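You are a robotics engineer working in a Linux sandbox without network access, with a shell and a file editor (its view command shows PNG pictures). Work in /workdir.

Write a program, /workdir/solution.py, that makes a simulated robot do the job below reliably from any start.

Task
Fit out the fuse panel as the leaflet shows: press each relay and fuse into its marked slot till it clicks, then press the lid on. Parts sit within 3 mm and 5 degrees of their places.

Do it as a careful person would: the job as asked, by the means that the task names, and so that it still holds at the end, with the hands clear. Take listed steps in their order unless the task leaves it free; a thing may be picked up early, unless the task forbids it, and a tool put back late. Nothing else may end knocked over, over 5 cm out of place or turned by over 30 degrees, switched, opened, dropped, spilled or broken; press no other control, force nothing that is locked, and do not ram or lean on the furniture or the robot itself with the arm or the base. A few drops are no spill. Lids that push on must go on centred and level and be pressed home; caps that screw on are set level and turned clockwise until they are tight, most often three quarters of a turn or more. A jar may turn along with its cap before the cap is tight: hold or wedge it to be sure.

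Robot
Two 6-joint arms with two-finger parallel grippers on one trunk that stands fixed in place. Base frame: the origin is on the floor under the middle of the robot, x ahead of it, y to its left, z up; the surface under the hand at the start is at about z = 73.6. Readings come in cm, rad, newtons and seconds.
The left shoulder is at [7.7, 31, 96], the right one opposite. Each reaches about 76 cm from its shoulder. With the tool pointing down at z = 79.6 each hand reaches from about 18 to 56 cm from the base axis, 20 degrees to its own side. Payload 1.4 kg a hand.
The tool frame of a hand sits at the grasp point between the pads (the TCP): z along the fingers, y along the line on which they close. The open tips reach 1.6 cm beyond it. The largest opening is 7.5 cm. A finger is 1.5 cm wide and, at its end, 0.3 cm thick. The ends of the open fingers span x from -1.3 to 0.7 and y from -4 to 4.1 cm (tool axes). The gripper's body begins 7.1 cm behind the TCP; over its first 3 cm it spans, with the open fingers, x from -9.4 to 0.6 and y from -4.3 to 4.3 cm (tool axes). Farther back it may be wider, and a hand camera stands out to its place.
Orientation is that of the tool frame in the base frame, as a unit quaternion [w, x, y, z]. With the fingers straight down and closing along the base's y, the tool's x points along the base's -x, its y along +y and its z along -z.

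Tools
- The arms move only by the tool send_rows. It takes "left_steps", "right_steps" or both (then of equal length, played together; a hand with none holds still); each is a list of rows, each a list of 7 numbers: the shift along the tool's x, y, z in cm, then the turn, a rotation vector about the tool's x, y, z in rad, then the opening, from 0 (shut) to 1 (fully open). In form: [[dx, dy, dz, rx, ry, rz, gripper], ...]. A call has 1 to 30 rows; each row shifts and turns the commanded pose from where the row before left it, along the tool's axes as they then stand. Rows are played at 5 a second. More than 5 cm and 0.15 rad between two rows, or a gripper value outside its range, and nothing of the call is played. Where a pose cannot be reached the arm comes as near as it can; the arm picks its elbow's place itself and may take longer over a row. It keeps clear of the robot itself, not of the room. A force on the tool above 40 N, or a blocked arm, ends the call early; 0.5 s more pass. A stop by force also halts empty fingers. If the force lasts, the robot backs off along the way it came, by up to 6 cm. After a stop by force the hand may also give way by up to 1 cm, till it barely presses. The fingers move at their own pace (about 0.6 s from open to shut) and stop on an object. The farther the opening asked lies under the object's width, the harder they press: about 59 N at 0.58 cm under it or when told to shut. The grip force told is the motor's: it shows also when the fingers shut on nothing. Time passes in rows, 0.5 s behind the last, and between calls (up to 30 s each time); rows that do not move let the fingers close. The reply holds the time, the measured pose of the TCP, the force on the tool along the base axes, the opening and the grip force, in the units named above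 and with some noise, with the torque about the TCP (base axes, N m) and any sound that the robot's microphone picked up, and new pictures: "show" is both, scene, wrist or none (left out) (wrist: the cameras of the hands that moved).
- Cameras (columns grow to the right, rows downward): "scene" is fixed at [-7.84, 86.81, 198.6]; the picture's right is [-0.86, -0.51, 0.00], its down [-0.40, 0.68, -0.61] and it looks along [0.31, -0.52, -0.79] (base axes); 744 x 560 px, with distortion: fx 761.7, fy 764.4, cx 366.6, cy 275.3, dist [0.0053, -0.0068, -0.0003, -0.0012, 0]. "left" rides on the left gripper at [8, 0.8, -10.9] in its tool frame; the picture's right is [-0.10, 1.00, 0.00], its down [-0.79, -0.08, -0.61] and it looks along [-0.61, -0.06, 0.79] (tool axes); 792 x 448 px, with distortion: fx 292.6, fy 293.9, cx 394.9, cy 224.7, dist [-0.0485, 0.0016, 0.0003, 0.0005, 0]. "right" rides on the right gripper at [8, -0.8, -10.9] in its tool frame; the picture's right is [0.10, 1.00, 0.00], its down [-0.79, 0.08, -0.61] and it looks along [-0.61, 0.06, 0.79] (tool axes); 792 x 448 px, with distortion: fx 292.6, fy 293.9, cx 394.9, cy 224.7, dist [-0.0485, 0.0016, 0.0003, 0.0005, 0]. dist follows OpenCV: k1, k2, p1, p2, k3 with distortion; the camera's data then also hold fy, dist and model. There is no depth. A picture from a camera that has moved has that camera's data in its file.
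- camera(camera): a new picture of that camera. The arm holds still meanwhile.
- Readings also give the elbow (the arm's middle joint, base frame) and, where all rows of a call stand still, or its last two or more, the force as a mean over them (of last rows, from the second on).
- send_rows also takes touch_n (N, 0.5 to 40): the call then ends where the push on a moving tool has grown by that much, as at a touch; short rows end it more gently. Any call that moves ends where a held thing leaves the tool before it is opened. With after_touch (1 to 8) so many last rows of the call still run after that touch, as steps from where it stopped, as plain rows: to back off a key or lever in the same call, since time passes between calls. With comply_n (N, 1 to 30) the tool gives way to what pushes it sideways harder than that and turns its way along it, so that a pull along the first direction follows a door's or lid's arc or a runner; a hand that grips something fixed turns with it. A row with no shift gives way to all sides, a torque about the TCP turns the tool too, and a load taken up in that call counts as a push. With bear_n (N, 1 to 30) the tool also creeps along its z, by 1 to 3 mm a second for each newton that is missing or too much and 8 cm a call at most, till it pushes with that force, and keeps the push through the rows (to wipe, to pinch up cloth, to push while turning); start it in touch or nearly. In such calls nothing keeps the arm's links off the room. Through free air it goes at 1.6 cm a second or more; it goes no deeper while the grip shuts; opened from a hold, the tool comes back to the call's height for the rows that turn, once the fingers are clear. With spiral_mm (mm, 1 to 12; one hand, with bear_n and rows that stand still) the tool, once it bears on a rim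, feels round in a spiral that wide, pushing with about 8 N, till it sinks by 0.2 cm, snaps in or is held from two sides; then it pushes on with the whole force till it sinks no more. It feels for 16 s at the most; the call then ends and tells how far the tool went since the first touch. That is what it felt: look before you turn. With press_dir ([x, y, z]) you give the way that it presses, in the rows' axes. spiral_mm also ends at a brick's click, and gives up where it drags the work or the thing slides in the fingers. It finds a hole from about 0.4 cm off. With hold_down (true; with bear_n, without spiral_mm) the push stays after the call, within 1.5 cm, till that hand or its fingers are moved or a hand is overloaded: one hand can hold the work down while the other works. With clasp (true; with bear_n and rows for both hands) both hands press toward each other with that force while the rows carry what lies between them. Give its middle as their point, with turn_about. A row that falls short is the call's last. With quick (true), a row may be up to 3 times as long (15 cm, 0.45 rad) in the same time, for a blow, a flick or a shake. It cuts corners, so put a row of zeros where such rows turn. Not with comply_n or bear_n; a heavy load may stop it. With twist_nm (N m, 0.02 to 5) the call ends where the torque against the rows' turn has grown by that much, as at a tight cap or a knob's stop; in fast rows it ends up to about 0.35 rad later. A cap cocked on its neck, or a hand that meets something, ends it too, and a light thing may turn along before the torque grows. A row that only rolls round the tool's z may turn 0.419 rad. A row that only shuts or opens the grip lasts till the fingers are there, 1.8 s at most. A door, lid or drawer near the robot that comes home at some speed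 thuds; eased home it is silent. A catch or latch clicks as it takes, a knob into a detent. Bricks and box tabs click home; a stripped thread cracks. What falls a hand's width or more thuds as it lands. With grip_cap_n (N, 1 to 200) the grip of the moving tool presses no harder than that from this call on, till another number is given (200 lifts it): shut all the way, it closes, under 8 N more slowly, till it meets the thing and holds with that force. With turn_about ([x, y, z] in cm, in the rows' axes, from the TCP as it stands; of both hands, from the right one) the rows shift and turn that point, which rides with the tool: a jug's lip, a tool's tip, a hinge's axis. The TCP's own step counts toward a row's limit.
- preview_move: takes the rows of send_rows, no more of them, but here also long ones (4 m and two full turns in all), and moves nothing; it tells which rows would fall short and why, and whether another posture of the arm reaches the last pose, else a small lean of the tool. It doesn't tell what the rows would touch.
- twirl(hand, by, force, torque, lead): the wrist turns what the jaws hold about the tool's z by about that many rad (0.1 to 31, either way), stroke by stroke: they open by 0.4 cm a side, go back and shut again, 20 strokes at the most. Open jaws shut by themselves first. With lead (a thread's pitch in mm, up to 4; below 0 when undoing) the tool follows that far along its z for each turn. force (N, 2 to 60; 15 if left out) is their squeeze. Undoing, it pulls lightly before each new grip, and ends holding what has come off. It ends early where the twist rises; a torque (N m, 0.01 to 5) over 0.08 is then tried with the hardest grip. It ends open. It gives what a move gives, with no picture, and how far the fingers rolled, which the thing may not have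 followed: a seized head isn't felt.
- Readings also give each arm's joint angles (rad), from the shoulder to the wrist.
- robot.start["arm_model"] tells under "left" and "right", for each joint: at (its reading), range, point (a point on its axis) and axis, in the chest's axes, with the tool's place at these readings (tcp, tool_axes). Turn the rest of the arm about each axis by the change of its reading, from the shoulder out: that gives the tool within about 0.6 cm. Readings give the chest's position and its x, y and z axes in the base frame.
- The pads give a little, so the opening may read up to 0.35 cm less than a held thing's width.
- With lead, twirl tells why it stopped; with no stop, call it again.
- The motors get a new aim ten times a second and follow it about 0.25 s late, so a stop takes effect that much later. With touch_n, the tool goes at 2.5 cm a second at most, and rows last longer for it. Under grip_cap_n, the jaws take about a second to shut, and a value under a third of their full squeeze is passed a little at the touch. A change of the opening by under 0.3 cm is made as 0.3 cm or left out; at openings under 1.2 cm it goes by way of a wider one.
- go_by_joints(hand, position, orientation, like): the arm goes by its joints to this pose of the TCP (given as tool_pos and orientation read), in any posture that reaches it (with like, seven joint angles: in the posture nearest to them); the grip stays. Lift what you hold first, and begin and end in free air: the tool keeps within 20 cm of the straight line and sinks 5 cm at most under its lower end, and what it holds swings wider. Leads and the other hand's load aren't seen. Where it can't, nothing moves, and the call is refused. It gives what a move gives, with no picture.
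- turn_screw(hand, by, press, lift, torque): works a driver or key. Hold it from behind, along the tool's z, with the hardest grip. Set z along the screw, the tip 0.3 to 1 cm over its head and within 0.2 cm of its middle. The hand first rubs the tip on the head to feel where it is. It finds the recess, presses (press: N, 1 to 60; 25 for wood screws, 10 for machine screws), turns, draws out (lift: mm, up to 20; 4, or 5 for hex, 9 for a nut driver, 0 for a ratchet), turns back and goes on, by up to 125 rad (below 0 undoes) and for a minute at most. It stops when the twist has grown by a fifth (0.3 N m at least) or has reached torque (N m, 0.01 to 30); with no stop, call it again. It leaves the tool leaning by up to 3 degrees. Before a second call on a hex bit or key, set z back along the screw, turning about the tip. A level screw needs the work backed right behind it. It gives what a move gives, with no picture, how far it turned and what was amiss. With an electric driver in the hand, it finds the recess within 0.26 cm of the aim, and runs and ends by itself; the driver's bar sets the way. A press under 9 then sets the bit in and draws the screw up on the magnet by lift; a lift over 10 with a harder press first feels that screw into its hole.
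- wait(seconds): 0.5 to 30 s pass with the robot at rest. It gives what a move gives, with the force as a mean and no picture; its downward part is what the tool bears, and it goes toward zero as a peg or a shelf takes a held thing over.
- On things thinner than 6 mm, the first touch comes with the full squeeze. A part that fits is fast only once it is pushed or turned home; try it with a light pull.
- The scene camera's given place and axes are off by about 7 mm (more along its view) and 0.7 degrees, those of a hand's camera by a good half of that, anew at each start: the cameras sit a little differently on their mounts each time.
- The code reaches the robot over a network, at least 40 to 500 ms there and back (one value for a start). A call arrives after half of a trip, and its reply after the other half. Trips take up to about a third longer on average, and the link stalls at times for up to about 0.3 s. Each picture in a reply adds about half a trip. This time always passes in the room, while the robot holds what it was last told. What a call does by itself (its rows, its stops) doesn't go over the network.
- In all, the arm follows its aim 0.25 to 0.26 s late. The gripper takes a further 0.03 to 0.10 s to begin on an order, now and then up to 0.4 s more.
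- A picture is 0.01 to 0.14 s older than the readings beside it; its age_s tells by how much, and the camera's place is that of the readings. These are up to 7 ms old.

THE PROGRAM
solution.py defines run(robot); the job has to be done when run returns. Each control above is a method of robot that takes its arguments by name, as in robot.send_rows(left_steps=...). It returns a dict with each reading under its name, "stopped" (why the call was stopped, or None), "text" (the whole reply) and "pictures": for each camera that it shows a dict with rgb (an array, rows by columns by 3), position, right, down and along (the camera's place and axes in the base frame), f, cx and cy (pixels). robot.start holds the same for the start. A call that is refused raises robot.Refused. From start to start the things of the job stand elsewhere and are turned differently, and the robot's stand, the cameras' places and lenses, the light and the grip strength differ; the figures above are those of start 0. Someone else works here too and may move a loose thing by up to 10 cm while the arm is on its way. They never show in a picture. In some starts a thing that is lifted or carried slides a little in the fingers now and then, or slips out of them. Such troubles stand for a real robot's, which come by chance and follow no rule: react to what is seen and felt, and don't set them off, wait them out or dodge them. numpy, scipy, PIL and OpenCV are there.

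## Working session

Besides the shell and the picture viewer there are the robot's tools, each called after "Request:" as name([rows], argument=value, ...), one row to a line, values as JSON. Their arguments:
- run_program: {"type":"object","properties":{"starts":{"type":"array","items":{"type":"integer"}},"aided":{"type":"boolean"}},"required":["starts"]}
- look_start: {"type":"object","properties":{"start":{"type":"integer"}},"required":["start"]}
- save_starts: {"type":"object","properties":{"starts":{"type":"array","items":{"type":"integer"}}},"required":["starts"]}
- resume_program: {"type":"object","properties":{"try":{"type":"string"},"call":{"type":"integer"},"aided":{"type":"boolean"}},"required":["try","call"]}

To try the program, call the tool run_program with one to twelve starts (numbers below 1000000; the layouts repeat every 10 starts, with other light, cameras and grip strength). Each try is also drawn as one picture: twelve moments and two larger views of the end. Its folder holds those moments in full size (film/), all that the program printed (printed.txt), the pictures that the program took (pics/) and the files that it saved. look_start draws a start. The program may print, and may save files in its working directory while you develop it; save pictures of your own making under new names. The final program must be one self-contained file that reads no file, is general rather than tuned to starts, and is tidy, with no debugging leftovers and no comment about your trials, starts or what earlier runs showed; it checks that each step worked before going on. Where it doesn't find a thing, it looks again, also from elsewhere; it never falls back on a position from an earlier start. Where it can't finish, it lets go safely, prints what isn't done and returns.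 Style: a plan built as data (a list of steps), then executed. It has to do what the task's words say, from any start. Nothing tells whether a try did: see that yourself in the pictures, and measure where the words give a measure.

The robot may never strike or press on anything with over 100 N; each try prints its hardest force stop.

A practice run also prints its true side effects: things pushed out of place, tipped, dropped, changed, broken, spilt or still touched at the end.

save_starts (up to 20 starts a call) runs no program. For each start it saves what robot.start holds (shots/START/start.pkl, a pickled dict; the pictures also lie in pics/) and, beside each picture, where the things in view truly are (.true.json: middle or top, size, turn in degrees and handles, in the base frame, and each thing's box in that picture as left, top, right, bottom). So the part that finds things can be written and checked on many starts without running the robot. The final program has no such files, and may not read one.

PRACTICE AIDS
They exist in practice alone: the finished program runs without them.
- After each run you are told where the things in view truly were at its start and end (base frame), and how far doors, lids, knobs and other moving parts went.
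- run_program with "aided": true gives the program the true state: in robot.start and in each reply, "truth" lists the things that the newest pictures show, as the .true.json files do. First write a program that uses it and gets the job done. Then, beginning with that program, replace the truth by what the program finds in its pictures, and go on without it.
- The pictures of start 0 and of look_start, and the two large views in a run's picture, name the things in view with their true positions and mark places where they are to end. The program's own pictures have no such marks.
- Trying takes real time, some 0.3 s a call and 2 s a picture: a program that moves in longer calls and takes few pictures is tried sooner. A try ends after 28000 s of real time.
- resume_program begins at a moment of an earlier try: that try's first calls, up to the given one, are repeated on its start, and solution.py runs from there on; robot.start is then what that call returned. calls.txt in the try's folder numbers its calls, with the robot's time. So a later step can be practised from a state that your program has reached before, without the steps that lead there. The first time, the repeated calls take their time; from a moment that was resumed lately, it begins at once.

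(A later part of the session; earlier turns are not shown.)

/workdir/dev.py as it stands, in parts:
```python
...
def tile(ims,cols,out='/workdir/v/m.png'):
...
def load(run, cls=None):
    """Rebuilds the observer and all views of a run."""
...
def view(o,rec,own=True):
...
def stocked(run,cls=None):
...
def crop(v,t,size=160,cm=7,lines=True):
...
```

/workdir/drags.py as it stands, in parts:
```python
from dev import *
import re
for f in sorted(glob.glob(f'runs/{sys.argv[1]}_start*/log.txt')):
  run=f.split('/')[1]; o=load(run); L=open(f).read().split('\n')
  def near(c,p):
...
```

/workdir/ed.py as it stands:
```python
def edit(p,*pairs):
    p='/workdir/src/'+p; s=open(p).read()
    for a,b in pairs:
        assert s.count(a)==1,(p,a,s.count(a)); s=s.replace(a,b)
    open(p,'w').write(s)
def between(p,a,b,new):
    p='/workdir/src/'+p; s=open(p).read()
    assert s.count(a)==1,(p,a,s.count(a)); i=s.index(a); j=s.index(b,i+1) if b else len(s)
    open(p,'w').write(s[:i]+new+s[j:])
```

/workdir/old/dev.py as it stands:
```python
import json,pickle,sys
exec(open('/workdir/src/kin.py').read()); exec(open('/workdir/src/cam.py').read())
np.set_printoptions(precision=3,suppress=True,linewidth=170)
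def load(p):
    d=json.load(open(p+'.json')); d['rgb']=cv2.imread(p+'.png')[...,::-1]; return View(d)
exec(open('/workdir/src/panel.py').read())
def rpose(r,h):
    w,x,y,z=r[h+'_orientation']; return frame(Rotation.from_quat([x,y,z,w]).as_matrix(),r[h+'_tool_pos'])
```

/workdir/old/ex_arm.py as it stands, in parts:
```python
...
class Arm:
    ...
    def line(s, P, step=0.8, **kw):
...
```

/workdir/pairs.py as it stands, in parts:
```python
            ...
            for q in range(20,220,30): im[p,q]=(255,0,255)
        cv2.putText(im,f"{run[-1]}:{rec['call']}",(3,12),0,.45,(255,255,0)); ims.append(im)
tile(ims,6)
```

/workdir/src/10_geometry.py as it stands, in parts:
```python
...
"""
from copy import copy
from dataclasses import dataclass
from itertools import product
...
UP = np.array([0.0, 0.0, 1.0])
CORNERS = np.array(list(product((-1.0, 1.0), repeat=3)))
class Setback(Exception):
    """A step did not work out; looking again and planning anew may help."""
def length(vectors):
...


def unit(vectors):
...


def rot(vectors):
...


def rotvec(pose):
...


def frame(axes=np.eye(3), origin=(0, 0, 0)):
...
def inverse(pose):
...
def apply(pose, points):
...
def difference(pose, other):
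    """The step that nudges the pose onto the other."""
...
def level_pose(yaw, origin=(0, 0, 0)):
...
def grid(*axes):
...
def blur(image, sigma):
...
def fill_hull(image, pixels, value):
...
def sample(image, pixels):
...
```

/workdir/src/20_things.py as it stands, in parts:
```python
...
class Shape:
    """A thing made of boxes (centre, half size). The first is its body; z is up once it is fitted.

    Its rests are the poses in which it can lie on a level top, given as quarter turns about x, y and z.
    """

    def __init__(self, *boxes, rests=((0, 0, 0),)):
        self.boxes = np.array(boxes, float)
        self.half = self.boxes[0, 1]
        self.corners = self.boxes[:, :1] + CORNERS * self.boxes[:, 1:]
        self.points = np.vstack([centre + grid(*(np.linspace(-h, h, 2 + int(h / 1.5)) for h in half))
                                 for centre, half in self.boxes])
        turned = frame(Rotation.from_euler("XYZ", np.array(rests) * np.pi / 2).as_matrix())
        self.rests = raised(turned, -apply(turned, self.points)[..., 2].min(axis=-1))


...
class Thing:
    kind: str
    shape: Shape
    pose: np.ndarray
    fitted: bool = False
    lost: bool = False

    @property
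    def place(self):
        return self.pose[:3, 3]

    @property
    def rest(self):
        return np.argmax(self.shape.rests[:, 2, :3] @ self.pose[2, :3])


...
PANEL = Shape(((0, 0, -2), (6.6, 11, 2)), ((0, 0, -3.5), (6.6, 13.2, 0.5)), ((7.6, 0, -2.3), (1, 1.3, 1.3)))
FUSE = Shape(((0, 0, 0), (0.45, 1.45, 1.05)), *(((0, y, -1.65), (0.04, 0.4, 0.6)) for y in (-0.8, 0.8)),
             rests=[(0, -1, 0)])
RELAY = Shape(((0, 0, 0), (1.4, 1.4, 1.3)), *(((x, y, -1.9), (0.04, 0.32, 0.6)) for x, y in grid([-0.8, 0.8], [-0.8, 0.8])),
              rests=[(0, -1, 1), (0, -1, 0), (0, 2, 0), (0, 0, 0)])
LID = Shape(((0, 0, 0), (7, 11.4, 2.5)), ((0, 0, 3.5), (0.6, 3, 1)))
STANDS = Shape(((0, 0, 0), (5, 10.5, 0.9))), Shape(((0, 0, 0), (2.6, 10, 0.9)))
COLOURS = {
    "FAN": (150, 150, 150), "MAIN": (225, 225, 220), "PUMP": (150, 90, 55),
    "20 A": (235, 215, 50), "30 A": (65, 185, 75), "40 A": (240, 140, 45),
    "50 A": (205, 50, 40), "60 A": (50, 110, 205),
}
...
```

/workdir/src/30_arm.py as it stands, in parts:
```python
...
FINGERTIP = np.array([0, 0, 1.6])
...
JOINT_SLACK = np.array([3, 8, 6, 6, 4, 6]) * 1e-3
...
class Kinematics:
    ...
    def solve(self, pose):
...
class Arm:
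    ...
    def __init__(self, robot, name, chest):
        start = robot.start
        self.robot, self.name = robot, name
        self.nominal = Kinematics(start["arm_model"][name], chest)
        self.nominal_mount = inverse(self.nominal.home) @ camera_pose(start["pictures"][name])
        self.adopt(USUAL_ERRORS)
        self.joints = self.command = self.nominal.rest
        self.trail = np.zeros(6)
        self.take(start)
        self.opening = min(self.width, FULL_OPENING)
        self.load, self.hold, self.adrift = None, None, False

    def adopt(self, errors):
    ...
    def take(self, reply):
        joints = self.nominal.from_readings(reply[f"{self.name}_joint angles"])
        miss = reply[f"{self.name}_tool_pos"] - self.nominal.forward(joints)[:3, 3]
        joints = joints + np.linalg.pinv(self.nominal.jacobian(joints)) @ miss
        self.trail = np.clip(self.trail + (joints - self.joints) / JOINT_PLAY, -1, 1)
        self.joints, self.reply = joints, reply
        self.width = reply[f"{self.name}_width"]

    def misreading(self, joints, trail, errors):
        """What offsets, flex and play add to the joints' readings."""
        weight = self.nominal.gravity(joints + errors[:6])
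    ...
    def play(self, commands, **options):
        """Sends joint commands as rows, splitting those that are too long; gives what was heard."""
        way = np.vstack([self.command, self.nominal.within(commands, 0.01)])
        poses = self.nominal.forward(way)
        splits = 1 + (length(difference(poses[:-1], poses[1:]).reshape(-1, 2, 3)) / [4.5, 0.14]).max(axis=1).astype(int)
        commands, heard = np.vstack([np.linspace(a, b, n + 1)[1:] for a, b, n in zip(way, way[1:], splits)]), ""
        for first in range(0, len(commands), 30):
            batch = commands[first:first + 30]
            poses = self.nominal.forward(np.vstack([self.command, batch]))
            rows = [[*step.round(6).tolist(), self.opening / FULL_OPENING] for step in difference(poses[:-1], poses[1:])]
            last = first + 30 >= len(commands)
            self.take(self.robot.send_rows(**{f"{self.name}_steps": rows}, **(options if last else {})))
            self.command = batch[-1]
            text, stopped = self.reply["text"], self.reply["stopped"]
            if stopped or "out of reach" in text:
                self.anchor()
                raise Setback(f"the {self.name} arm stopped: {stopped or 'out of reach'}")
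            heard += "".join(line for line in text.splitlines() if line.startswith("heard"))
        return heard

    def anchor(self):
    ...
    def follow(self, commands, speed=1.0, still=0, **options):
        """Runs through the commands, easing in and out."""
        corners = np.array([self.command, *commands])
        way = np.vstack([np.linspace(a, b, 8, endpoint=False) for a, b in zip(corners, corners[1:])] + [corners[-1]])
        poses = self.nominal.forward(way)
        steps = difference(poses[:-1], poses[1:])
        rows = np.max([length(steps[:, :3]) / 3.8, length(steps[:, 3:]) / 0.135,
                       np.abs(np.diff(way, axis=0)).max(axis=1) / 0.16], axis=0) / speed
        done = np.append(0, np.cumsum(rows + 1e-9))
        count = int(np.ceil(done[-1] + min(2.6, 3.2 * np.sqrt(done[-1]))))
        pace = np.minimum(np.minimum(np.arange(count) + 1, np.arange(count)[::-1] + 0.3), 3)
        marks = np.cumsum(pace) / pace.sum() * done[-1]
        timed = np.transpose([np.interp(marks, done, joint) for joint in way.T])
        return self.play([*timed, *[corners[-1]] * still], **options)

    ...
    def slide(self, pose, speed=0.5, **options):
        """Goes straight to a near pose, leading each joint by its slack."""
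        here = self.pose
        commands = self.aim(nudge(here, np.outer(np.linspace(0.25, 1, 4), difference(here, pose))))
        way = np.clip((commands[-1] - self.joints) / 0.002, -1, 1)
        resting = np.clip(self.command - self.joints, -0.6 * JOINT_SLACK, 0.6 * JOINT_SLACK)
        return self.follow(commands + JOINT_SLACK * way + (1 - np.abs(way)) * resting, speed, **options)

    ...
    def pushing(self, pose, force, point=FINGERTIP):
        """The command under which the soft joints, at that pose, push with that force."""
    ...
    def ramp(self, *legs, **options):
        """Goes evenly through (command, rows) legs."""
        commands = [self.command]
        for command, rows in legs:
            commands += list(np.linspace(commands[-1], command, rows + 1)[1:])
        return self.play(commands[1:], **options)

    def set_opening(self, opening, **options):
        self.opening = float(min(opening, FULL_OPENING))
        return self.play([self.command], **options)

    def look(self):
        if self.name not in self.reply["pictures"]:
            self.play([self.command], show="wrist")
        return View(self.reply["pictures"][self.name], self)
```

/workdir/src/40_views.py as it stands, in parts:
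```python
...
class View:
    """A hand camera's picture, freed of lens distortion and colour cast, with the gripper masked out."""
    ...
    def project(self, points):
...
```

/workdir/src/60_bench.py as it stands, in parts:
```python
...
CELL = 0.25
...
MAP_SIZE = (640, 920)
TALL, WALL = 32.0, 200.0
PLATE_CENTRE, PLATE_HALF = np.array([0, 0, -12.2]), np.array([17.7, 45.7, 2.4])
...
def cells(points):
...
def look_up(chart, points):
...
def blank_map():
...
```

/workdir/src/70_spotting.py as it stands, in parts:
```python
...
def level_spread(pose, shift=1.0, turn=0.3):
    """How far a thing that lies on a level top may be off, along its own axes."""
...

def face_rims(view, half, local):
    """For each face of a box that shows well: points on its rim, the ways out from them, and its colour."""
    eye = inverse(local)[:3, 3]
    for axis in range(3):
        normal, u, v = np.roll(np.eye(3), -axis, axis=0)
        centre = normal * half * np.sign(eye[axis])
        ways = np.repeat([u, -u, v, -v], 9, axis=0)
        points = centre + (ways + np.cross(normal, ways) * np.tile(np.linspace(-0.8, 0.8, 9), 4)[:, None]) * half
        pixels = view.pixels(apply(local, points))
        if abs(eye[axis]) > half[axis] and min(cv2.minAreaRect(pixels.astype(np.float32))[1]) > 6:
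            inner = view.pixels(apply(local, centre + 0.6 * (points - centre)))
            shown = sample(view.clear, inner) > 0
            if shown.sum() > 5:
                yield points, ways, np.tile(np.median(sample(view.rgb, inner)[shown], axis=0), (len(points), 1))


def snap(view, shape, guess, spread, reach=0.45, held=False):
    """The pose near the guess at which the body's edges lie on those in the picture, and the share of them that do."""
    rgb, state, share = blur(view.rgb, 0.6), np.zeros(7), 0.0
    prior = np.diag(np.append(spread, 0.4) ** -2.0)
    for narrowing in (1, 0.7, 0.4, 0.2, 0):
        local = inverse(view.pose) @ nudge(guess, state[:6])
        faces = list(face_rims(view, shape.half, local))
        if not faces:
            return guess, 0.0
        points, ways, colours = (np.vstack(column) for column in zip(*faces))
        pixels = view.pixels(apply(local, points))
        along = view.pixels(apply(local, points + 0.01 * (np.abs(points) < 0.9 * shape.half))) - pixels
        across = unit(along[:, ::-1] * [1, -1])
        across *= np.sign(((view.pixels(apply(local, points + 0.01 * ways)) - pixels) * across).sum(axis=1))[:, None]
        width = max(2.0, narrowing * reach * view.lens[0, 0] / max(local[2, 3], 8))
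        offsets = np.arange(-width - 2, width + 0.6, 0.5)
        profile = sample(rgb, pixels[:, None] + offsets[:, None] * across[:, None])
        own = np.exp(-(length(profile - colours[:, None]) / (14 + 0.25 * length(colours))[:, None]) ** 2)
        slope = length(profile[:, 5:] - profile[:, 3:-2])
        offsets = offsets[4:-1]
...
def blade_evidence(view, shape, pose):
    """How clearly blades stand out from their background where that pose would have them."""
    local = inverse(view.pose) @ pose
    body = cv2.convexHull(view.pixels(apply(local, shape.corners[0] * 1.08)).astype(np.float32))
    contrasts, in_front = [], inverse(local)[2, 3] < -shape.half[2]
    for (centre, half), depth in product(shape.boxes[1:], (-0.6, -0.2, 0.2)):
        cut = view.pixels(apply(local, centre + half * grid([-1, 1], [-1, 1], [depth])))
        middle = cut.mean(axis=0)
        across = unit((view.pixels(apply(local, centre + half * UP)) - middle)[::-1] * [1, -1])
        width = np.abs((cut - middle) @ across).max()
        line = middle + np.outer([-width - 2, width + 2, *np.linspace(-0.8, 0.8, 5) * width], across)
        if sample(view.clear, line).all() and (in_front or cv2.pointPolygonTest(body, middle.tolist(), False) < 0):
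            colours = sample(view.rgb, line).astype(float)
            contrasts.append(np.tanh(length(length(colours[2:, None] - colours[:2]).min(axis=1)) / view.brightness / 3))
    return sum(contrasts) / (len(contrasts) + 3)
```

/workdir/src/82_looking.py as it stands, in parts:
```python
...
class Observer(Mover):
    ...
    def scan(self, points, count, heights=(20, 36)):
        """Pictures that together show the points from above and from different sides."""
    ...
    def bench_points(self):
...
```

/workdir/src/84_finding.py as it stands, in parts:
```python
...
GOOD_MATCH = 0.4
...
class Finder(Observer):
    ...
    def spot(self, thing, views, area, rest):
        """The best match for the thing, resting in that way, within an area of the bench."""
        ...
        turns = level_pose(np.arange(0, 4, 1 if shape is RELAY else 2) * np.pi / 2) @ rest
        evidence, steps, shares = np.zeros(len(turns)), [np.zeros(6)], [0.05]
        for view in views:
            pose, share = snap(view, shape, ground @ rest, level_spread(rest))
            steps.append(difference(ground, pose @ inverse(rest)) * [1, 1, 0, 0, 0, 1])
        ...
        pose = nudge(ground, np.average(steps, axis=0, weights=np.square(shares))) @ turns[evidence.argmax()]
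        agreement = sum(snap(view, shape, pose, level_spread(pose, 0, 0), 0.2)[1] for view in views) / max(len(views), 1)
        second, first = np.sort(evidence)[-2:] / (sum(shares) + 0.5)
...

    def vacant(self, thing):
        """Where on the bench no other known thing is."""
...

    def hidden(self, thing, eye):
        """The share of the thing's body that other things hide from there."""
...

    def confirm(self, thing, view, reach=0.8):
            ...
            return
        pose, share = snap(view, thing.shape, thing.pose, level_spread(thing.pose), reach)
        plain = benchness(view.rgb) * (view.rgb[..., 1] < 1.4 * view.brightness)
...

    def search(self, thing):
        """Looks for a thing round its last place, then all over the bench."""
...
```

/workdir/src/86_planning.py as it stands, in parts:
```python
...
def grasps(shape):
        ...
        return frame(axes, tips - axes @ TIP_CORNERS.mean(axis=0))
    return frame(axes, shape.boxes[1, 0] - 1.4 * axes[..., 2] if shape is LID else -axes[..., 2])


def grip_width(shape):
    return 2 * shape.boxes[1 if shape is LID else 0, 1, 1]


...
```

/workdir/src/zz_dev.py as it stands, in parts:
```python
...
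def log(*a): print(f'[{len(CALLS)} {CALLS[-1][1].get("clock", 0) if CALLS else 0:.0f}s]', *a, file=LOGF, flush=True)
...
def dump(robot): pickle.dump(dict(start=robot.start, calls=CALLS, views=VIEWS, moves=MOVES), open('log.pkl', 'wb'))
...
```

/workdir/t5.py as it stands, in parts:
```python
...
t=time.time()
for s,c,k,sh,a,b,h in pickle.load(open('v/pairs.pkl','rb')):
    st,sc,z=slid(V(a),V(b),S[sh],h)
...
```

```bash
cd /workdir && cat > /tmp/a.py <<'E'
from ed import *
edit('10_geometry.py',("from copy import copy\n","import re\nfrom copy import copy\n"))
edit('20_things.py',
("""    def __init__(self, *boxes, rests=((0, 0, 0),)):
        self.boxes = np.array(boxes, float)
        self.half = self.boxes[0, 1]
""","""    def __init__(self, *boxes, rests=((0, 0, 0),), grip=0):
        self.boxes = np.array(boxes, float)
        self.body, self.grip, self.half = self.boxes[0], self.boxes[grip], self.boxes[0, 1]
"""),
("    Its rests are the poses in which it can lie on a level top, given as quarter turns about x, y and z.\n",
 "    Its rests are the poses in which it can lie on a level top, given as quarter turns about x, y and z.\n    Its grip is the box by which it is held.\n"),
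("((0, 0, 3.5), (0.6, 3, 1)))","((0, 0, 3.5), (0.6, 3, 1)), grip=1)"),
("    lost: bool = False\n","    clicked: bool = False\n    lost: bool = False\n    vouched: bool = False\n    doubts: int = 0\n"))
edit('70_spotting.py',
('''def face_rims(view, half, local):''','''def face_rims(view, box, local):'''),
('''    eye = inverse(local)[:3, 3]
    for axis in range(3):
        normal, u, v = np.roll(np.eye(3), -axis, axis=0)
        centre = normal * half * np.sign(eye[axis])
''','''    middle, half = box
    eye = inverse(local)[:3, 3] - middle
    for axis in range(3):
        normal, u, v = np.roll(np.eye(3), -axis, axis=0)
        centre = middle + normal * half * np.sign(eye[axis])
'''),
('def snap(view, shape, guess,','def snap(view, box, guess,'),("at which the body's edges","at which the box's edges"),
('face_rims(view, shape.half, local)','face_rims(view, box, local)'),
('(np.abs(points) < 0.9 * shape.half)','(np.abs(points - box[0]) < 0.9 * box[1])'))
open('src/70_spotting.py','a').write('''

def edge_field(view):
    """The edges in a picture as vectors of twice their angle, much the same in any light."""
    rgb = blur(view.rgb, 0.9) + 5
    down, right = np.gradient(rgb, axis=(0, 1))
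    field = ((right + 1j * down) ** 2).sum(axis=2)
    field /= np.sqrt(np.abs(field) * (blur(np.abs(field), 2.5) + 0.001 * blur(rgb.mean(axis=2), 4) ** 2)) + 1e-6
    return np.dstack([field.real, field.imag]).astype(np.float32)


class Imprint:
    """The edges of a held thing in the hand's camera, by which a slide between the pads shows."""

    def __init__(self, view, shape, hold):
        pose, corners = view.tool @ hold, shape.corners + 0.08 * CORNERS
        pixels = np.argwhere(fill_hull(np.zeros_like(view.clear), view.project(apply(pose, corners)), 1) & view.clear)
        camera = inverse(pose) @ view.pose
        rays = np.insert(pixels[:, ::-1], 2, 1, axis=1) @ (camera[:3, :3] @ np.linalg.inv(view.lens)).T
        walls = (corners[:, [0, -1], None] - camera[:3, 3]) / rays
        enter, leave = walls.min(axis=1).max(axis=-1), walls.max(axis=1).min(axis=-1)
        points = camera[:3, 3] + rays * np.where(enter < leave, enter, 99).min(axis=0)[:, None] - shape.grip[0]
        marks = edge_field(view)[tuple(pixels.T)] * (length(points) < 6)[:, None]
        strongest = np.argsort(-length(marks))[:600:2]
        self.points, self.marks, self.pivot = points[strongest] @ hold[:3, :3].T, marks[strongest], apply(hold, shape.grip[0])

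    def slide(self, view):
        """How the thing has moved in the tool's frame, or None if it has not."""
        across = np.cross(unit(self.pivot - (inverse(view.tool) @ view.pose)[:3, 3]), [0, 1, 0])
        shift, aside, turn = grid(np.arange(-1, 1, 0.025), [-0.04, 0, 0.04], np.arange(-0.24, 0.25, 0.02)).T
        trials = frame(rot(np.outer(turn, [0, 1, 0])), self.pivot + np.outer(shift, across) + np.outer(aside, [0, 1, 0]))
        found = sample(edge_field(view), view.project(apply(view.tool @ trials, self.points)))
        scores = (found * self.marks).sum(axis=(1, 2)) / (self.marks ** 2).sum() - 0.1 * np.hypot(shift, 3 * turn)
        if scores.max() < scores[(np.abs(shift) < 0.06) & (np.abs(turn) < 0.025)].max() + 0.04:
            return None
        return trials[scores.argmax()] @ frame(origin=-self.pivot)
''')
edit('84_finding.py',('snap(view, shape, ground','snap(view, shape.body, ground'),('snap(view, shape, pose,','snap(view, shape.body, pose,'),('snap(view, thing.shape, thing.pose','snap(view, thing.shape.grip, thing.pose'))
E
python3 - < /tmp/a.py
cat > /tmp/b.py <<'E'
from dev import *
S=[PANEL,FUSE,RELAY,LID,*STANDS]
def V(d):
    v=View.__new__(View); v.__dict__=d; return v
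t=time.time()
for s,c,k,sh,a,b,h in pickle.load(open('v/pairs.pkl','rb')):
    m=Imprint(V(a),S[sh],h).slide(V(b))
    if m is not None: print(s,c,k,difference(h,m@h)*[1,1,1,57,57,57])
print(time.time()-t)
ims=[]
for s in (0,7):
    o=load(f'016_start{s}')
    for rec in o.d['views']:
        if rec['snaps'] and rec['snaps'][-1][0]==3 and not rec['load']:
            v=view(o,rec); sn=rec['snaps'][-1]
            p,sh=snap(v,LID.grip,sn[1],level_spread(sn[1],.5,.03),.8,sn[4])
            print(s,rec['call'],difference(sn[1],p)*[1,1,1,57,57,57],round(sh,2),p[:2,3])
            v.rgb=(255*(v.rgb/255)**.6).astype(np.uint8)
            im=crop(v,Thing('',Shape(((0,0,0),(.6,3,1))),p@frame(origin=[0,0,3.5])),190,12); cv2.putText(im,f"{rec['call']}",(3,12),0,.45,(255,255,0)); ims.append(im[:150])
tile(ims,7)
E
python3 - < /tmp/b.py
```

```text
0 410 lid [ 0.13 -0.   -0.67 -0.   -1.14  0.  ]
0 427 lid [ 0.05 -0.04 -0.65  0.    0.   -0.  ]
2 250 FAN [ 0.01 -0.    0.05  0.02  4.56  0.  ]
5 11 PUMP [ 0.    0.21 -0.07 -2.28  0.   -0.  ]
5 101 MAIN [ 0.04 -0.    0.02  5.7  -0.    0.01]
5 180 PUMP [-0.01 -0.   -0.07  0.    2.28 -0.  ]
7 35 FAN [ 0.04  0.16 -0.23  1.14  0.    0.  ]
17.894081592559814
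0 401 [-0.87 -0.12 -0.    0.01 -0.02 -0.31] 0.5 [ 71.75 -30.96]
0 405 [ 0.17 -0.46 -0.02  0.01  0.02 -0.8 ] 0.31 [ 71.4  -30.62]
0 406 [ 0.61 -0.21 -0.02  0.    0.03 -0.11] 0.58 [ 70.18 -30.26]
0 408 [ 1.76  0.09 -0.02  0.01  0.04  0.1 ] 0.22 [ 69.34 -29.98]
0 432 [-0.96 -0.13 -0.01 -0.01 -0.01 -0.47] 0.44 [ 71.45 -31.79]
0 436 [-0.35 -0.27 -0.    0.   -0.   -0.16] 0.5 [ 71.46 -31.83]
0 440 [-0.33 -0.44 -0.04  0.06  0.01 -0.74] 0.21 [ 71.17 -31.61]
0 441 [-0.95 -0.59  0.01  0.02 -0.02 -0.29] 0.67 [ 71.46 -31.8 ]
0 447 [-0.16 -0.25 -0.06 -0.04  0.04 -1.33] 0.5 [ 71.36 -31.77]
0 448 [ 2.09  0.11  0.09  0.05 -0.   -0.33] 0.33 [ 72.74 -32.29]
0 454 [-0.17 -0.16 -0.05  0.02  0.03 -0.84] 0.32 [ 71.35 -31.76]
0 455 [-0.98 -0.59  0.02  0.03 -0.03 -0.16] 0.71 [ 71.53 -31.84]
0 459 [ 1.63  0.04  0.03 -0.01  0.01  0.15] 0.36 [ 69.82 -29.95]
7 430 [ 0.24 -0.12 -0.03 -0.03  0.    0.17] 0.36 [ 64.37 -28.06]
7 431 [ 0.8  -0.44  0.01 -0.01  0.02  0.  ] 0.67 [ 64.5  -28.02]
7 438 [-0.37 -0.26 -0.02  0.01 -0.02 -0.44] 0.36 [ 64.05 -28.48]
7 439 [ 0.74 -0.33 -0.01  0.    0.01 -0.13] 0.61 [ 64.46 -28.12]
7 445 [ 0.14 -0.41 -0.01  0.01 -0.02 -0.14] 0.44 [ 64.42 -28.22]
7 446 [ 0.26 -0.37 -0.   -0.01  0.    0.09] 0.38 [ 64.22 -28.36]
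7 452 [ 0.09  0.02 -0.03 -0.02 -0.01 -0.09] 0.36 [ 64.42 -28.17]
7 453 [ 0.69 -0.34  0.   -0.03  0.02  0.14] 0.7 [ 64.51 -28.09]
7 459 [-0.11 -0.13 -0.01  0.05 -0.01 -1.8 ] 0.22 [ 64.22 -28.3 ]
7 460 [ 0.69 -0.34 -0.    0.01  0.01 -0.06] 0.67 [ 64.45 -28.14]
7 466 [-0.02  0.01 -0.01 -0.02 -0.02 -0.17] 0.44 [ 64.4  -28.23]
7 467 [ 0.19  0.27 -0.03 -0.   -0.01 -0.94] 0.42 [ 64.19 -28.34]
7 469 [ 0.3   0.   -0.    0.02  0.02 -0.48] 0.42 [ 64.38 -27.78]
```

View /workdir/v/m.png

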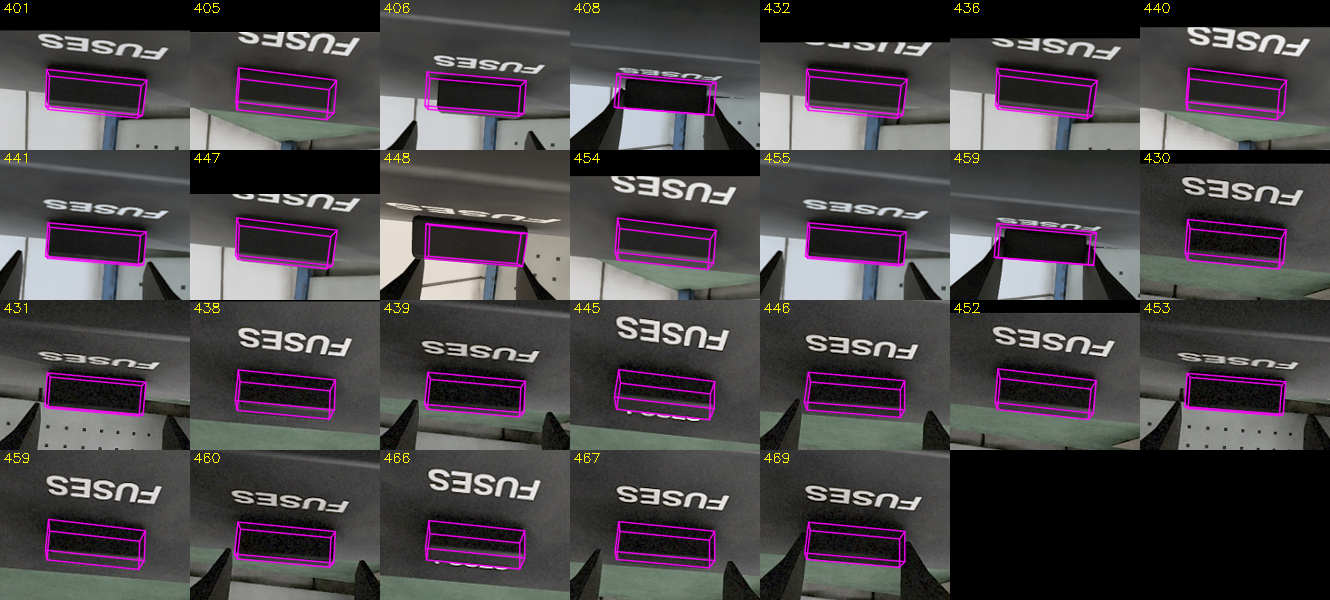

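```bash
cd /workdir && grep -h "spot \(FAN\|PUMP\|MAIN\)" runs/016_start{2,3,5,9}/log.txt | sed 's/  */ /g' | awk '{printf "%s %s %s %s %s | ", (NR%4==1? $1" "$4:""), $5,$6,$7,$NF; if(NR%4==0) print ""}'; python3 - <<'E'
import re,glob,numpy as np,collections
H=collections.defaultdict(list)
for f in glob.glob('/workdir/runs/016_start*/log.txt'):
    cur=[];kind=None;ok=False
    for l in open(f):
        if 'MOVE' in l: kind='fuse' if ' A ' in l else 'lid' if 'lid' in l else 'relay'
        if '  rub' in l: cur=[];ok=False
        if 'heard: snap' in l: ok=True
        m=re.search(r'bear (\S+) (\S+)',l)
        if m:
            cur.append((float(m[1]),float(m[2])))
            if m[1]=='4':
                for a,b in cur: H[kind,ok,a].append(b)
for k in sorted(H): print(k,len(H[k]),np.percentile(H[k],[0,10,50,90,100]).round(2))
E
```

```text
[145 FAN [0.41 0.68 0.03] 0 |  [0.41 0.69 0.03] 1 |  [0.4 0.86 0. 2 |  [0.37 0.66 0. 3 | 
[154 FAN [0.63 0.93 0.05] 0 |  [0.63 0.95 0.05] 1 |  [0.64 0.83 0. 2 |  [0.59 1. 0. 3 | 
[162 FAN [0.82 1.63 0.28] 0 |  [0.82 1.54 0.17] 1 |  [0.81 1.29 0. 2 |  [0.69 0.94 0. 3 | 
[168 FAN [0.79 1.56 0.29] 0 |  [0.79 1.48 0.21] 1 |  [0.74 1.11 0. 2 |  [0.67 0.87 0. 3 | 
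[174 FAN [0.74 1.45 0.18] 0 |  [0.74 1.36 0.08] 1 |  [0.75 1.37 0. 2 |  [0.61 0.81 0. 3 | 
[4 MAIN [0.87 2.14 0.36] 0 |  [0.87 2.1 0.3 1 |  [0.87 1.82 0. 2 |  [0.71 1.1 0. 3 | 
[16 MAIN [0.84 2.18 0.44] 0 |  [0.84 2.12 0.35] 1 |  [0.86 1.68 0. 2 |  [0.69 0.96 0. 3 | 
[158 FAN [0.87 2.11 0.37] 0 |  [0.87 1.99 0.2 1 |  [0.84 1.71 0. 2 |  [0.71 1.03 0. 3 | 
[165 FAN [0.84 2.14 0.35] 0 |  [0.84 2.09 0.24] 1 |  [0.81 1.78 0. 2 |  [0.74 1.21 0. 3 | 
[283 PUMP [0.88 2.12 0.36] 0 |  [0.88 2.15 0.37] 1 |  [0.88 1.65 0. 2 |  [0.67 0.98 0. 3 | 
[4 FAN [0.84 1.98 0.31] 0 |  [0.84 1.92 0.26] 1 |  [0.85 1.93 0. 2 |  [0.61 0.91 0. 3 | 
[135 PUMP [0.9 1.77 0.24] 0 |  [0.9 1.84 0.3 1 |  [0.88 1.45 0. 2 |  [0.73 1.16 0. 3 | 
[37 FAN [0.83 2.06 0.41] 0 |  [0.81 1.94 0.39] 0 |  [0.71 1.72 0.1 0 |  [0.87 2.2 0.5 0 | 
[37 PUMP [0.84 1.76 0.01] 0 |  [0.89 1.94 0.19] 0 |  [0.89 1.92 0.16] 1 |  [0.88 1.71 0. 2 | 
[42 PUMP [0.71 1.01 0. 3 |  [0.87 1.91 0.41] 0 |  [0.87 1.84 0.33] 1 |  [0.86 1.57 0. 2 | 
[67 FAN [0.73 1.12 0. 3 |  [0.67 0.87 0.01] 0 |  [0.67 0.9 0.02] 1 |  [0.65 0.83 0. 2 | 
[80 FAN [0.62 0.86 0. 3 |  [0.87 2.24 0.56] 0 |  [0.87 2.2 0.51] 1 |  [0.87 1.62 0. 2 | 
[87 FAN [0.71 0.98 0. 3 | ('fuse', False, 4.0) 1 [0.59 0.59 0.59 0.59 0.59]
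('fuse', False, 8.0) 1 [1.06 1.06 1.06 1.06 1.06]
('fuse', True, 4.0) 27 [0.   0.02 0.08 0.12 0.14]
('fuse', True, 8.0) 27 [0.6  0.64 0.69 0.78 0.83]
('fuse', True, 13.0) 27 [0.39 0.48 0.54 0.66 0.76]
('fuse', True, 18.0) 27 [-0.09  0.03  0.21  0.46  0.55]
('fuse', True, 23.0) 10 [0.07 0.1  0.15 0.2  0.44]
('lid', False, 4.0) 3 [0.86 0.87 0.9  0.92 0.93]
('lid', False, 8.0) 3 [0.95 0.95 0.95 0.97 0.98]
('lid', True, 4.0) 2 [-0.08 -0.07 -0.02  0.04  0.05]
('lid', True, 8.0) 2 [0.13 0.15 0.2  0.26 0.28]
('lid', True, 13.0) 2 [0.07 0.09 0.16 0.23 0.25]
('lid', True, 18.0) 2 [0.02 0.04 0.1  0.17 0.19]
('lid', True, 23.0) 1 [0.21 0.21 0.21 0.21 0.21]
('relay', False, 4.0) 66 [0.   1.1  1.18 2.8  3.93]
('relay', False, 8.0) 66 [0.13 1.17 1.27 3.45 4.07]
('relay', False, 13.0) 3 [0.11 0.11 0.12 0.81 0.98]
('relay', False, 18.0) 3 [0.24 0.24 0.25 0.89 1.05]
('relay', False, 23.0) 2 [0.15 0.15 0.16 0.16 0.16]
('relay', False, 27.0) 2 [-0.09 -0.08 -0.06 -0.04 -0.04]
('relay', True, 4.0) 20 [-0.03  0.03  0.08  0.18  0.23]
('relay', True, 8.0) 20 [0.48 0.52 0.67 0.73 0.78]
('relay', True, 13.0) 20 [0.33 0.39 0.52 0.59 0.68]
('relay', True, 18.0) 20 [0.06 0.19 0.34 0.53 0.57]
('relay', True, 23.0) 14 [-0.16 -0.15  0.18  0.37  0.47]
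('relay', True, 27.0) 1 [0.31 0.31 0.31 0.31 0.31]
```

```bash
cd /workdir && cat > /tmp/b.py <<'E'
from dev import *
import dev
S=[PANEL,FUSE,RELAY,LID,*STANDS]; C=[]; ims=[]
for s,calls in ((2,[(162,'FAN'),(168,'FAN'),(174,'FAN')]),(3,[(4,'MAIN'),(16,'MAIN'),(158,'FAN'),(283,'PUMP')]),(5,[(4,'FAN'),(135,'PUMP')]),(9,[(42,'PUMP'),(87,'FAN')])):
    o=load(f'016_start{s}',Finder)
    L=open(f'runs/016_start{s}/log.txt').read().split('\n')
    for c,k in calls:
        l=[l for l in L if l.startswith(f'[{c} ') and 'spot '+k in l][0]; p=np.array(l.split('[')[-1].split(']')[0].split(),float)
        recs=[r for r in o.d['views'] if r['call']<=c][-3:]; V=[view(o,r) for r in recs]
        o.bench.level=p[2]-1.4
        area=fill_hull(blank_map(),cells(p+CORNERS*3),1)>0
        m=o.spot(Thing(k,RELAY,None),V,area,RELAY.rests[0])
        for v in V:
            ims.append(crop(v,Thing('',RELAY,m.pose),110,8,False)); v.arm=None; v.rec=None
        C.append((s,c,[v.__dict__ for v in V],[snap(v,RELAY.body,m.pose,level_spread(m.pose))[0] for v in V]))
pickle.dump(C,open('v/rests.pkl','wb')); tile(ims,12)
E
python3 - < /tmp/b.py
```

```text
(no output)
```

View /workdir/v/m.png

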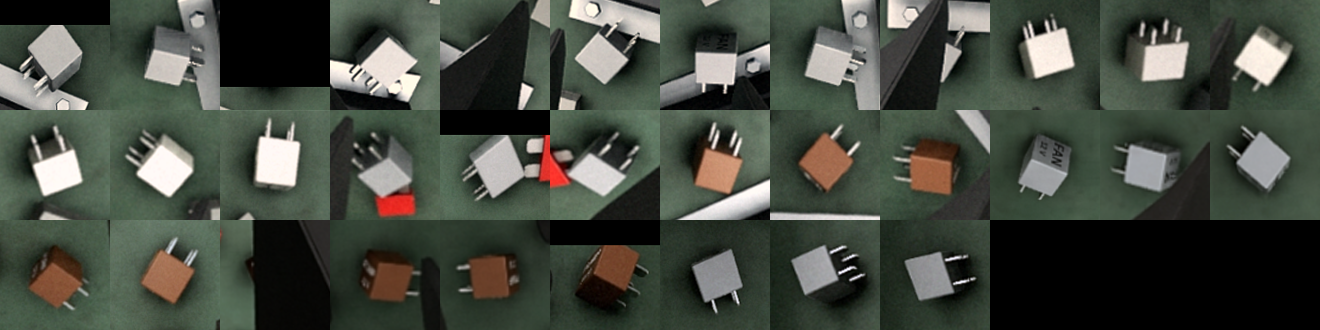

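```bash
cd /workdir && cat > /tmp/a.py <<'E'
from ed import *
edit('70_spotting.py',
("""            contrasts.append(np.tanh(length(length(colours[2:, None] - colours[:2]).min(axis=1)) / view.brightness / 3))
""","""            apart = length(colours[2:, None] - colours[:2]).min(axis=1) / view.brightness
            contrasts.append(np.tanh(0.75 * np.median(apart) if abs(pose[2, 0]) > 0.7 else length(apart) / 3))
"""))
edit('30_arm.py',
("""        self.trail = np.zeros(6)
        self.take(start)""","""        self.trail, self.clicked, self.adrift = np.zeros(6), False, False
        self.take(start)"""),
("        self.load, self.hold, self.adrift = None, None, False\n","        self.load = self.hold = self.imprint = None\n"),
("""        self.width = reply[f"{self.name}_width"]
""","""        self.width = reply[f"{self.name}_width"]
        for sound in re.findall("snap|pop", " ".join(re.findall("heard.*", reply.get("text", "")))):
            self.clicked = sound == "snap"
"""),
('splitting those that are too long; gives what was heard."""','splitting those that are too long."""'),
("""        commands, heard = np.vstack([np.linspace(a, b, n + 1)[1:] for a, b, n in zip(way, way[1:], splits)]), ""
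""","""        commands = np.vstack([np.linspace(a, b, n + 1)[1:] for a, b, n in zip(way, way[1:], splits)])
"""),
("""            heard += "".join(line for line in text.splitlines() if line.startswith("heard"))
        return heard
""",""),
("        return self.play([*timed,","        self.play([*timed,"),
("        return self.follow(commands + JOINT","        self.follow(commands + JOINT"),
("        return self.play(commands[1:], **options)\n",'''        self.play(commands[1:], **options)

    def stroke(self, poses, force, point=FINGERTIP):
        """Bears on something with that force and moves along the poses, one to a row."""
        postures = self.kin.solve(poses)
        leads = JOINT_SLACK * np.clip(np.diff(postures, axis=0, prepend=postures[:1]) / 0.0015, -1, 1)
        commands = np.array([self.pushing(pose, force, point) for pose in poses])
        self.ramp((commands[0], 3), *((command, 1) for command in (commands + leads)[1:]), (commands[-1], 2))
'''),
("        return self.play([self.command], **options)","        self.play([self.command], **options)"))
between('84_finding.py','    def hidden(self',None,'''    def hidden(self, thing, view):
        """The share of the thing's grip that other things hide in the view."""
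        middle, half = thing.shape.grip
        rays = np.linspace(apply(thing.pose, middle + 0.8 * CORNERS * half), view.pose[:3, 3], 60)
        heights = look_up(self.bench.heights([other for other in self.bench.things if other is not thing]), rays)
        return np.any(rays[..., 2] < self.bench.level + heights, axis=0).mean()

    def refine(self, thing, view, reach):
        """Corrects the thing's pose from a close picture; tells whether the picture agrees with it."""
        if self.hidden(thing, view) > 0.3:
            return True
        spread = level_spread(thing.pose, 0.5, 0.03) if thing.shape is LID else level_spread(thing.pose)
        pose, share = snap(view, thing.shape.grip, thing.pose, spread, reach)
        agrees = share > (0.2 if thing.shape is LID else 0.33)
        if agrees:
            turn = rot(rotvec(pose @ inverse(thing.pose)) * UP)
            thing.pose = frame(turn @ thing.pose[:3, :3], [*pose[:2, 3], thing.place[2]])
        return agrees

    def confirm(self, thing, view):
        if not self.refine(thing, view, 0.8) and not thing.vouched:
            thing.lost = True
            raise Setback(f"the {thing.kind} is not where it was")
        thing.vouched = False

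    def search(self, thing):
        """Looks for a thing round its last place, then all over the bench."""
        around = thing.place * [1, 1, 0] + grid(np.arange(-12, 13, 3), np.arange(-12, 13, 3), [self.bench.level])
        near = fill_hull(blank_map(), cells(around + length(thing.shape.half) * np.sign(around - thing.place)), 1) > 0
        views = []
        for points, count, area in ((around, 3, near), (self.bench_points(), 8, self.bench.top)):
            views += self.scan(points, count, (12, 30))
            area = area & self.vacant(thing)
            matches = [self.spot(thing, views, area, rest) for rest in thing.shape.rests]
            match = max(matches, key=lambda match: match.overall + 0.15 * (match is matches[thing.rest]))
            if match.colour > GOOD_MATCH + 0.1:
                thing.vouched = length(match.pose[:3, 3] - thing.place) < 0.7
                thing.pose, thing.lost = match.pose, False
                return
        raise Setback(f"the {thing.kind} is not in sight")
''')
edit('84_finding.py',("""        evidence, steps, shares = np.zeros(len(turns)), [np.zeros(6)], [0.05]
""","""        evidence = 0.1 * (length(rotvec(inverse(thing.pose) @ ground @ turns)) < np.pi / 4)
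        steps, shares = [np.zeros(6)], [0.05]
"""))
edit('86_planning.py',
("return frame(axes, shape.boxes[1, 0] - 1.4 * axes[..., 2] if shape is LID else -axes[..., 2])","return frame(axes, shape.grip[0] - axes[..., 2] * [1, 1, 1.4 if shape is LID else 1])"),
("return 2 * shape.boxes[1 if shape is LID else 0, 1, 1]","return 2 * shape.grip[1, 1]"))
E
python3 - < /tmp/a.py; cat t3.py | head -40
cat > /tmp/b.py <<'E'
from dev import *
def V(d):
    v=View.__new__(View); v.__dict__=d; return v
for s,c,vs,ps in pickle.load(open('v/rests.pkl','rb')):
    print(s,c,np.array([[blade_evidence(V(v),RELAY,p@level_pose(a)) for v,p in zip(vs,ps)] for a in (0.,np.pi/2)]).sum(1))
E
python3 - < /tmp/b.py
```

```text
from dev import *
from multiprocessing import Pool
cv2.setNumThreads(1)
def f(run):
    o=calibrated(run,Finder); t=time.time(); o.take_stock(); out=[f'{run} {time.time()-t:.1f}s']
    T=[t for t in truth(o) if t['name'] in('relay','maxi fuse')]; P=[true_pose(t) for t in T]; D=[]
    th=o.bench.things[4:]; Z=np.array([t.place[0]+1j*t.place[1] for t in th]); W=np.array([c[0]+1j*c[1] for c,y in P]); a,b=1,0
    for _ in range(4):
        K=np.abs((a*Z+b)[:,None]-W).argmin(1); a,b=np.polyfit(Z,W[K],1,w=1/(.2+np.abs(a*Z+b-W[K])))
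    for t,k,z in zip(th,K,Z):
        d=-t.pose[:2,2]; e=np.degrees(np.arctan2(d[1],d[0])+np.angle(a)-P[k][1]); e=(e+180)%360-180; m=abs(a*z+b-W[k])
        ev=np.sort(t.dbg[1])[::-1]; D.append([m,abs(e)])
        if m>.4 or abs(e)>4 or t.dbg[0]<.5 or ev[0]<1.8*ev[1]: out.append(f"   {t.kind} {t.place[:2]} {m:.2f} {e:.1f} tilt {T[k].get('tilt')} sc {t.dbg[0]:.2f} ev {t.dbg[1]}")
    out[0]+=f' {np.median(D,0)} scale {abs(a):.3f} white {np.sort([o.whiteness(t) for t in th[-3:]])} lid {o.bench.things[3].dbg[0]:.2f}'
    print('\n'.join(out),flush=True)
    return run,[(t.kind,t.shape.boxes,t.pose) for t in o.bench.things]
with Pool(2) as p: pickle.dump(dict(p.map(f,sys.argv[1:] or list(pickle.load(open('v/calib.pkl','rb'))))),open('v/stock.pkl','wb'))
2 162 [0.93 0.45]
2 168 [1.05 0.66]
2 174 [1.21 0.75]
3 4 [1.43 0.86]
3 16 [1.73 1.07]
3 158 [1.65 0.88]
3 283 [1.42 0.85]
5 4 [1.19 0.57]
5 135 [0.72 0.61]
9 42 [1.07 0.62]
9 87 [2.29 1.03]
```

```bash
cd /workdir && cat > plan_view.py <<'E'
from dev import *
def top_view(o,title,sc=2.3):
    im=np.zeros((*MAP_SIZE[::-1],3),np.uint8); b=o.bench
    im[b.top]=(40,70,50); im[b.bare]=(70,120,85); im[b.fixed==TALL]=(90,40,90); im[b.fixed==WALL]=(25,25,40)
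    fill_hull(im,cells(apply(b.chest,CORNERS*PLATE_HALF)),(110,110,130))
    for t in b.things:
        for k,box in enumerate(apply(t.pose,t.shape.corners)): fill_hull(im,cells(box),(255,255,255) if k and t.kind!='panel' else COLOURS.get(t.kind,(200,200,200) if t.kind=='stand' else (0,0,0)))
    for a in o.arms:
        for r in (3,60,75): cv2.circle(im,tuple(cells(a.kin.base).astype(int).tolist()),int(r/CELL),(255,255,0),1)
    im=np.ascontiguousarray(im[20:-20,100:600].transpose(1,0,2)[::-1,::-1]); im=cv2.resize(im,None,fx=sc*CELL,fy=sc*CELL,interpolation=cv2.INTER_AREA)
    cv2.putText(im,title,(3,14),0,.5,(255,255,0)); return im
if __name__=='__main__': tile([top_view(stocked(f'011_start{s}',Planner),s,3) for s in sys.argv[1:]],2)
E
python3 plan_view.py 1 4 6 8 12 9
```

```text
Traceback (most recent call last):
  File "/workdir/plan_view.py", line 12, in <module>
    if __name__=='__main__': tile([top_view(stocked(f'011_start{s}',Planner),s,3) for s in sys.argv[1:]],2)
                                            ~~~~~~~^^^^^^^^^^^^^^^^^^^^^^^^^
  File "/workdir/dev.py", line 64, in stocked
    o=calibrated(run,cls); S=[PANEL,FUSE,RELAY,LID,*STANDS]
  File "/workdir/dev.py", line 42, in calibrated
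    G,E=pickle.load(open('/workdir/v/calib.pkl','rb'))[run]
        ~~~~~~~~~~~~~~~~~~~~~~~~~~~~~~~~~~~~~~~~~~~~~~^^^^^
KeyError: '011_start9'
```

View /workdir/v/m.png

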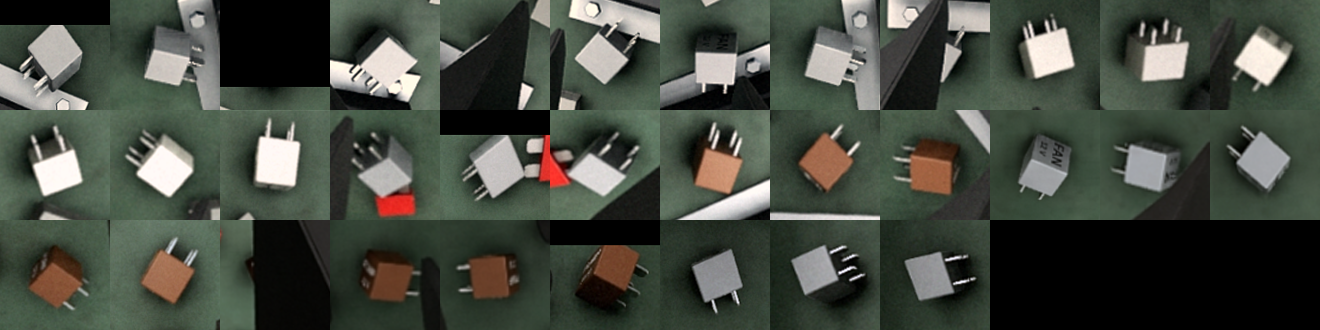

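```bash
cd /workdir && python3 -c "
import pickle; print(list(pickle.load(open('v/calib.pkl','rb'))))"; python3 plan_view.py 1 4 6 8 12 10
```

```text
['010_start0', '011_start1', '011_start12', '011_start2', '011_start3', '011_start4', '011_start5', '011_start6', '011_start7', '011_start8']Traceback (most recent call last):
  File "/workdir/plan_view.py", line 12, in <module>
    if __name__=='__main__': tile([top_view(stocked(f'011_start{s}',Planner),s,3) for s in sys.argv[1:]],2)
                                            ~~~~~~~^^^^^^^^^^^^^^^^^^^^^^^^^
  File "/workdir/dev.py", line 64, in stocked
    o=calibrated(run,cls); S=[PANEL,FUSE,RELAY,LID,*STANDS]
  File "/workdir/dev.py", line 42, in calibrated
    G,E=pickle.load(open('/workdir/v/calib.pkl','rb'))[run]
        ~~~~~~~~~~~~~~~~~~~~~~~~~~~~~~~~~~~~~~~~~~~~~~^^^^^
KeyError: '011_start10'
```

View /workdir/v/m.png

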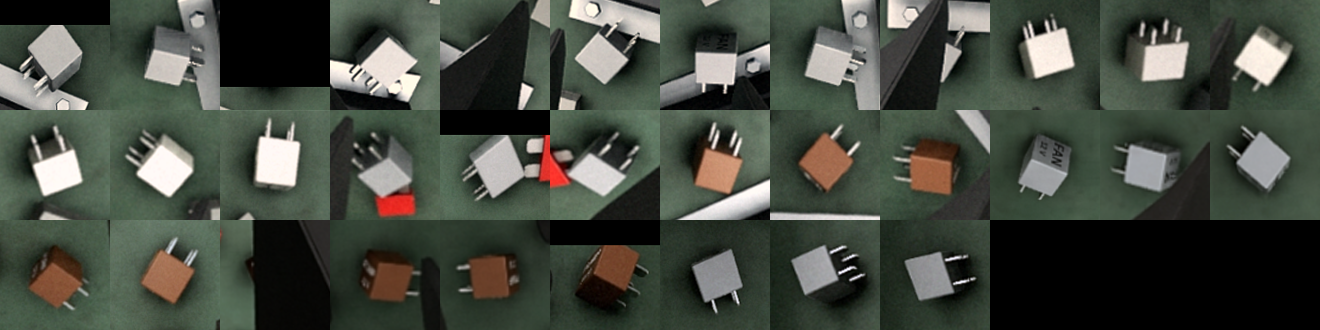

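```bash
cd /workdir && python3 plan_view.py 1 4 6 8 12 3 && echo ok
```

```text
ok
```

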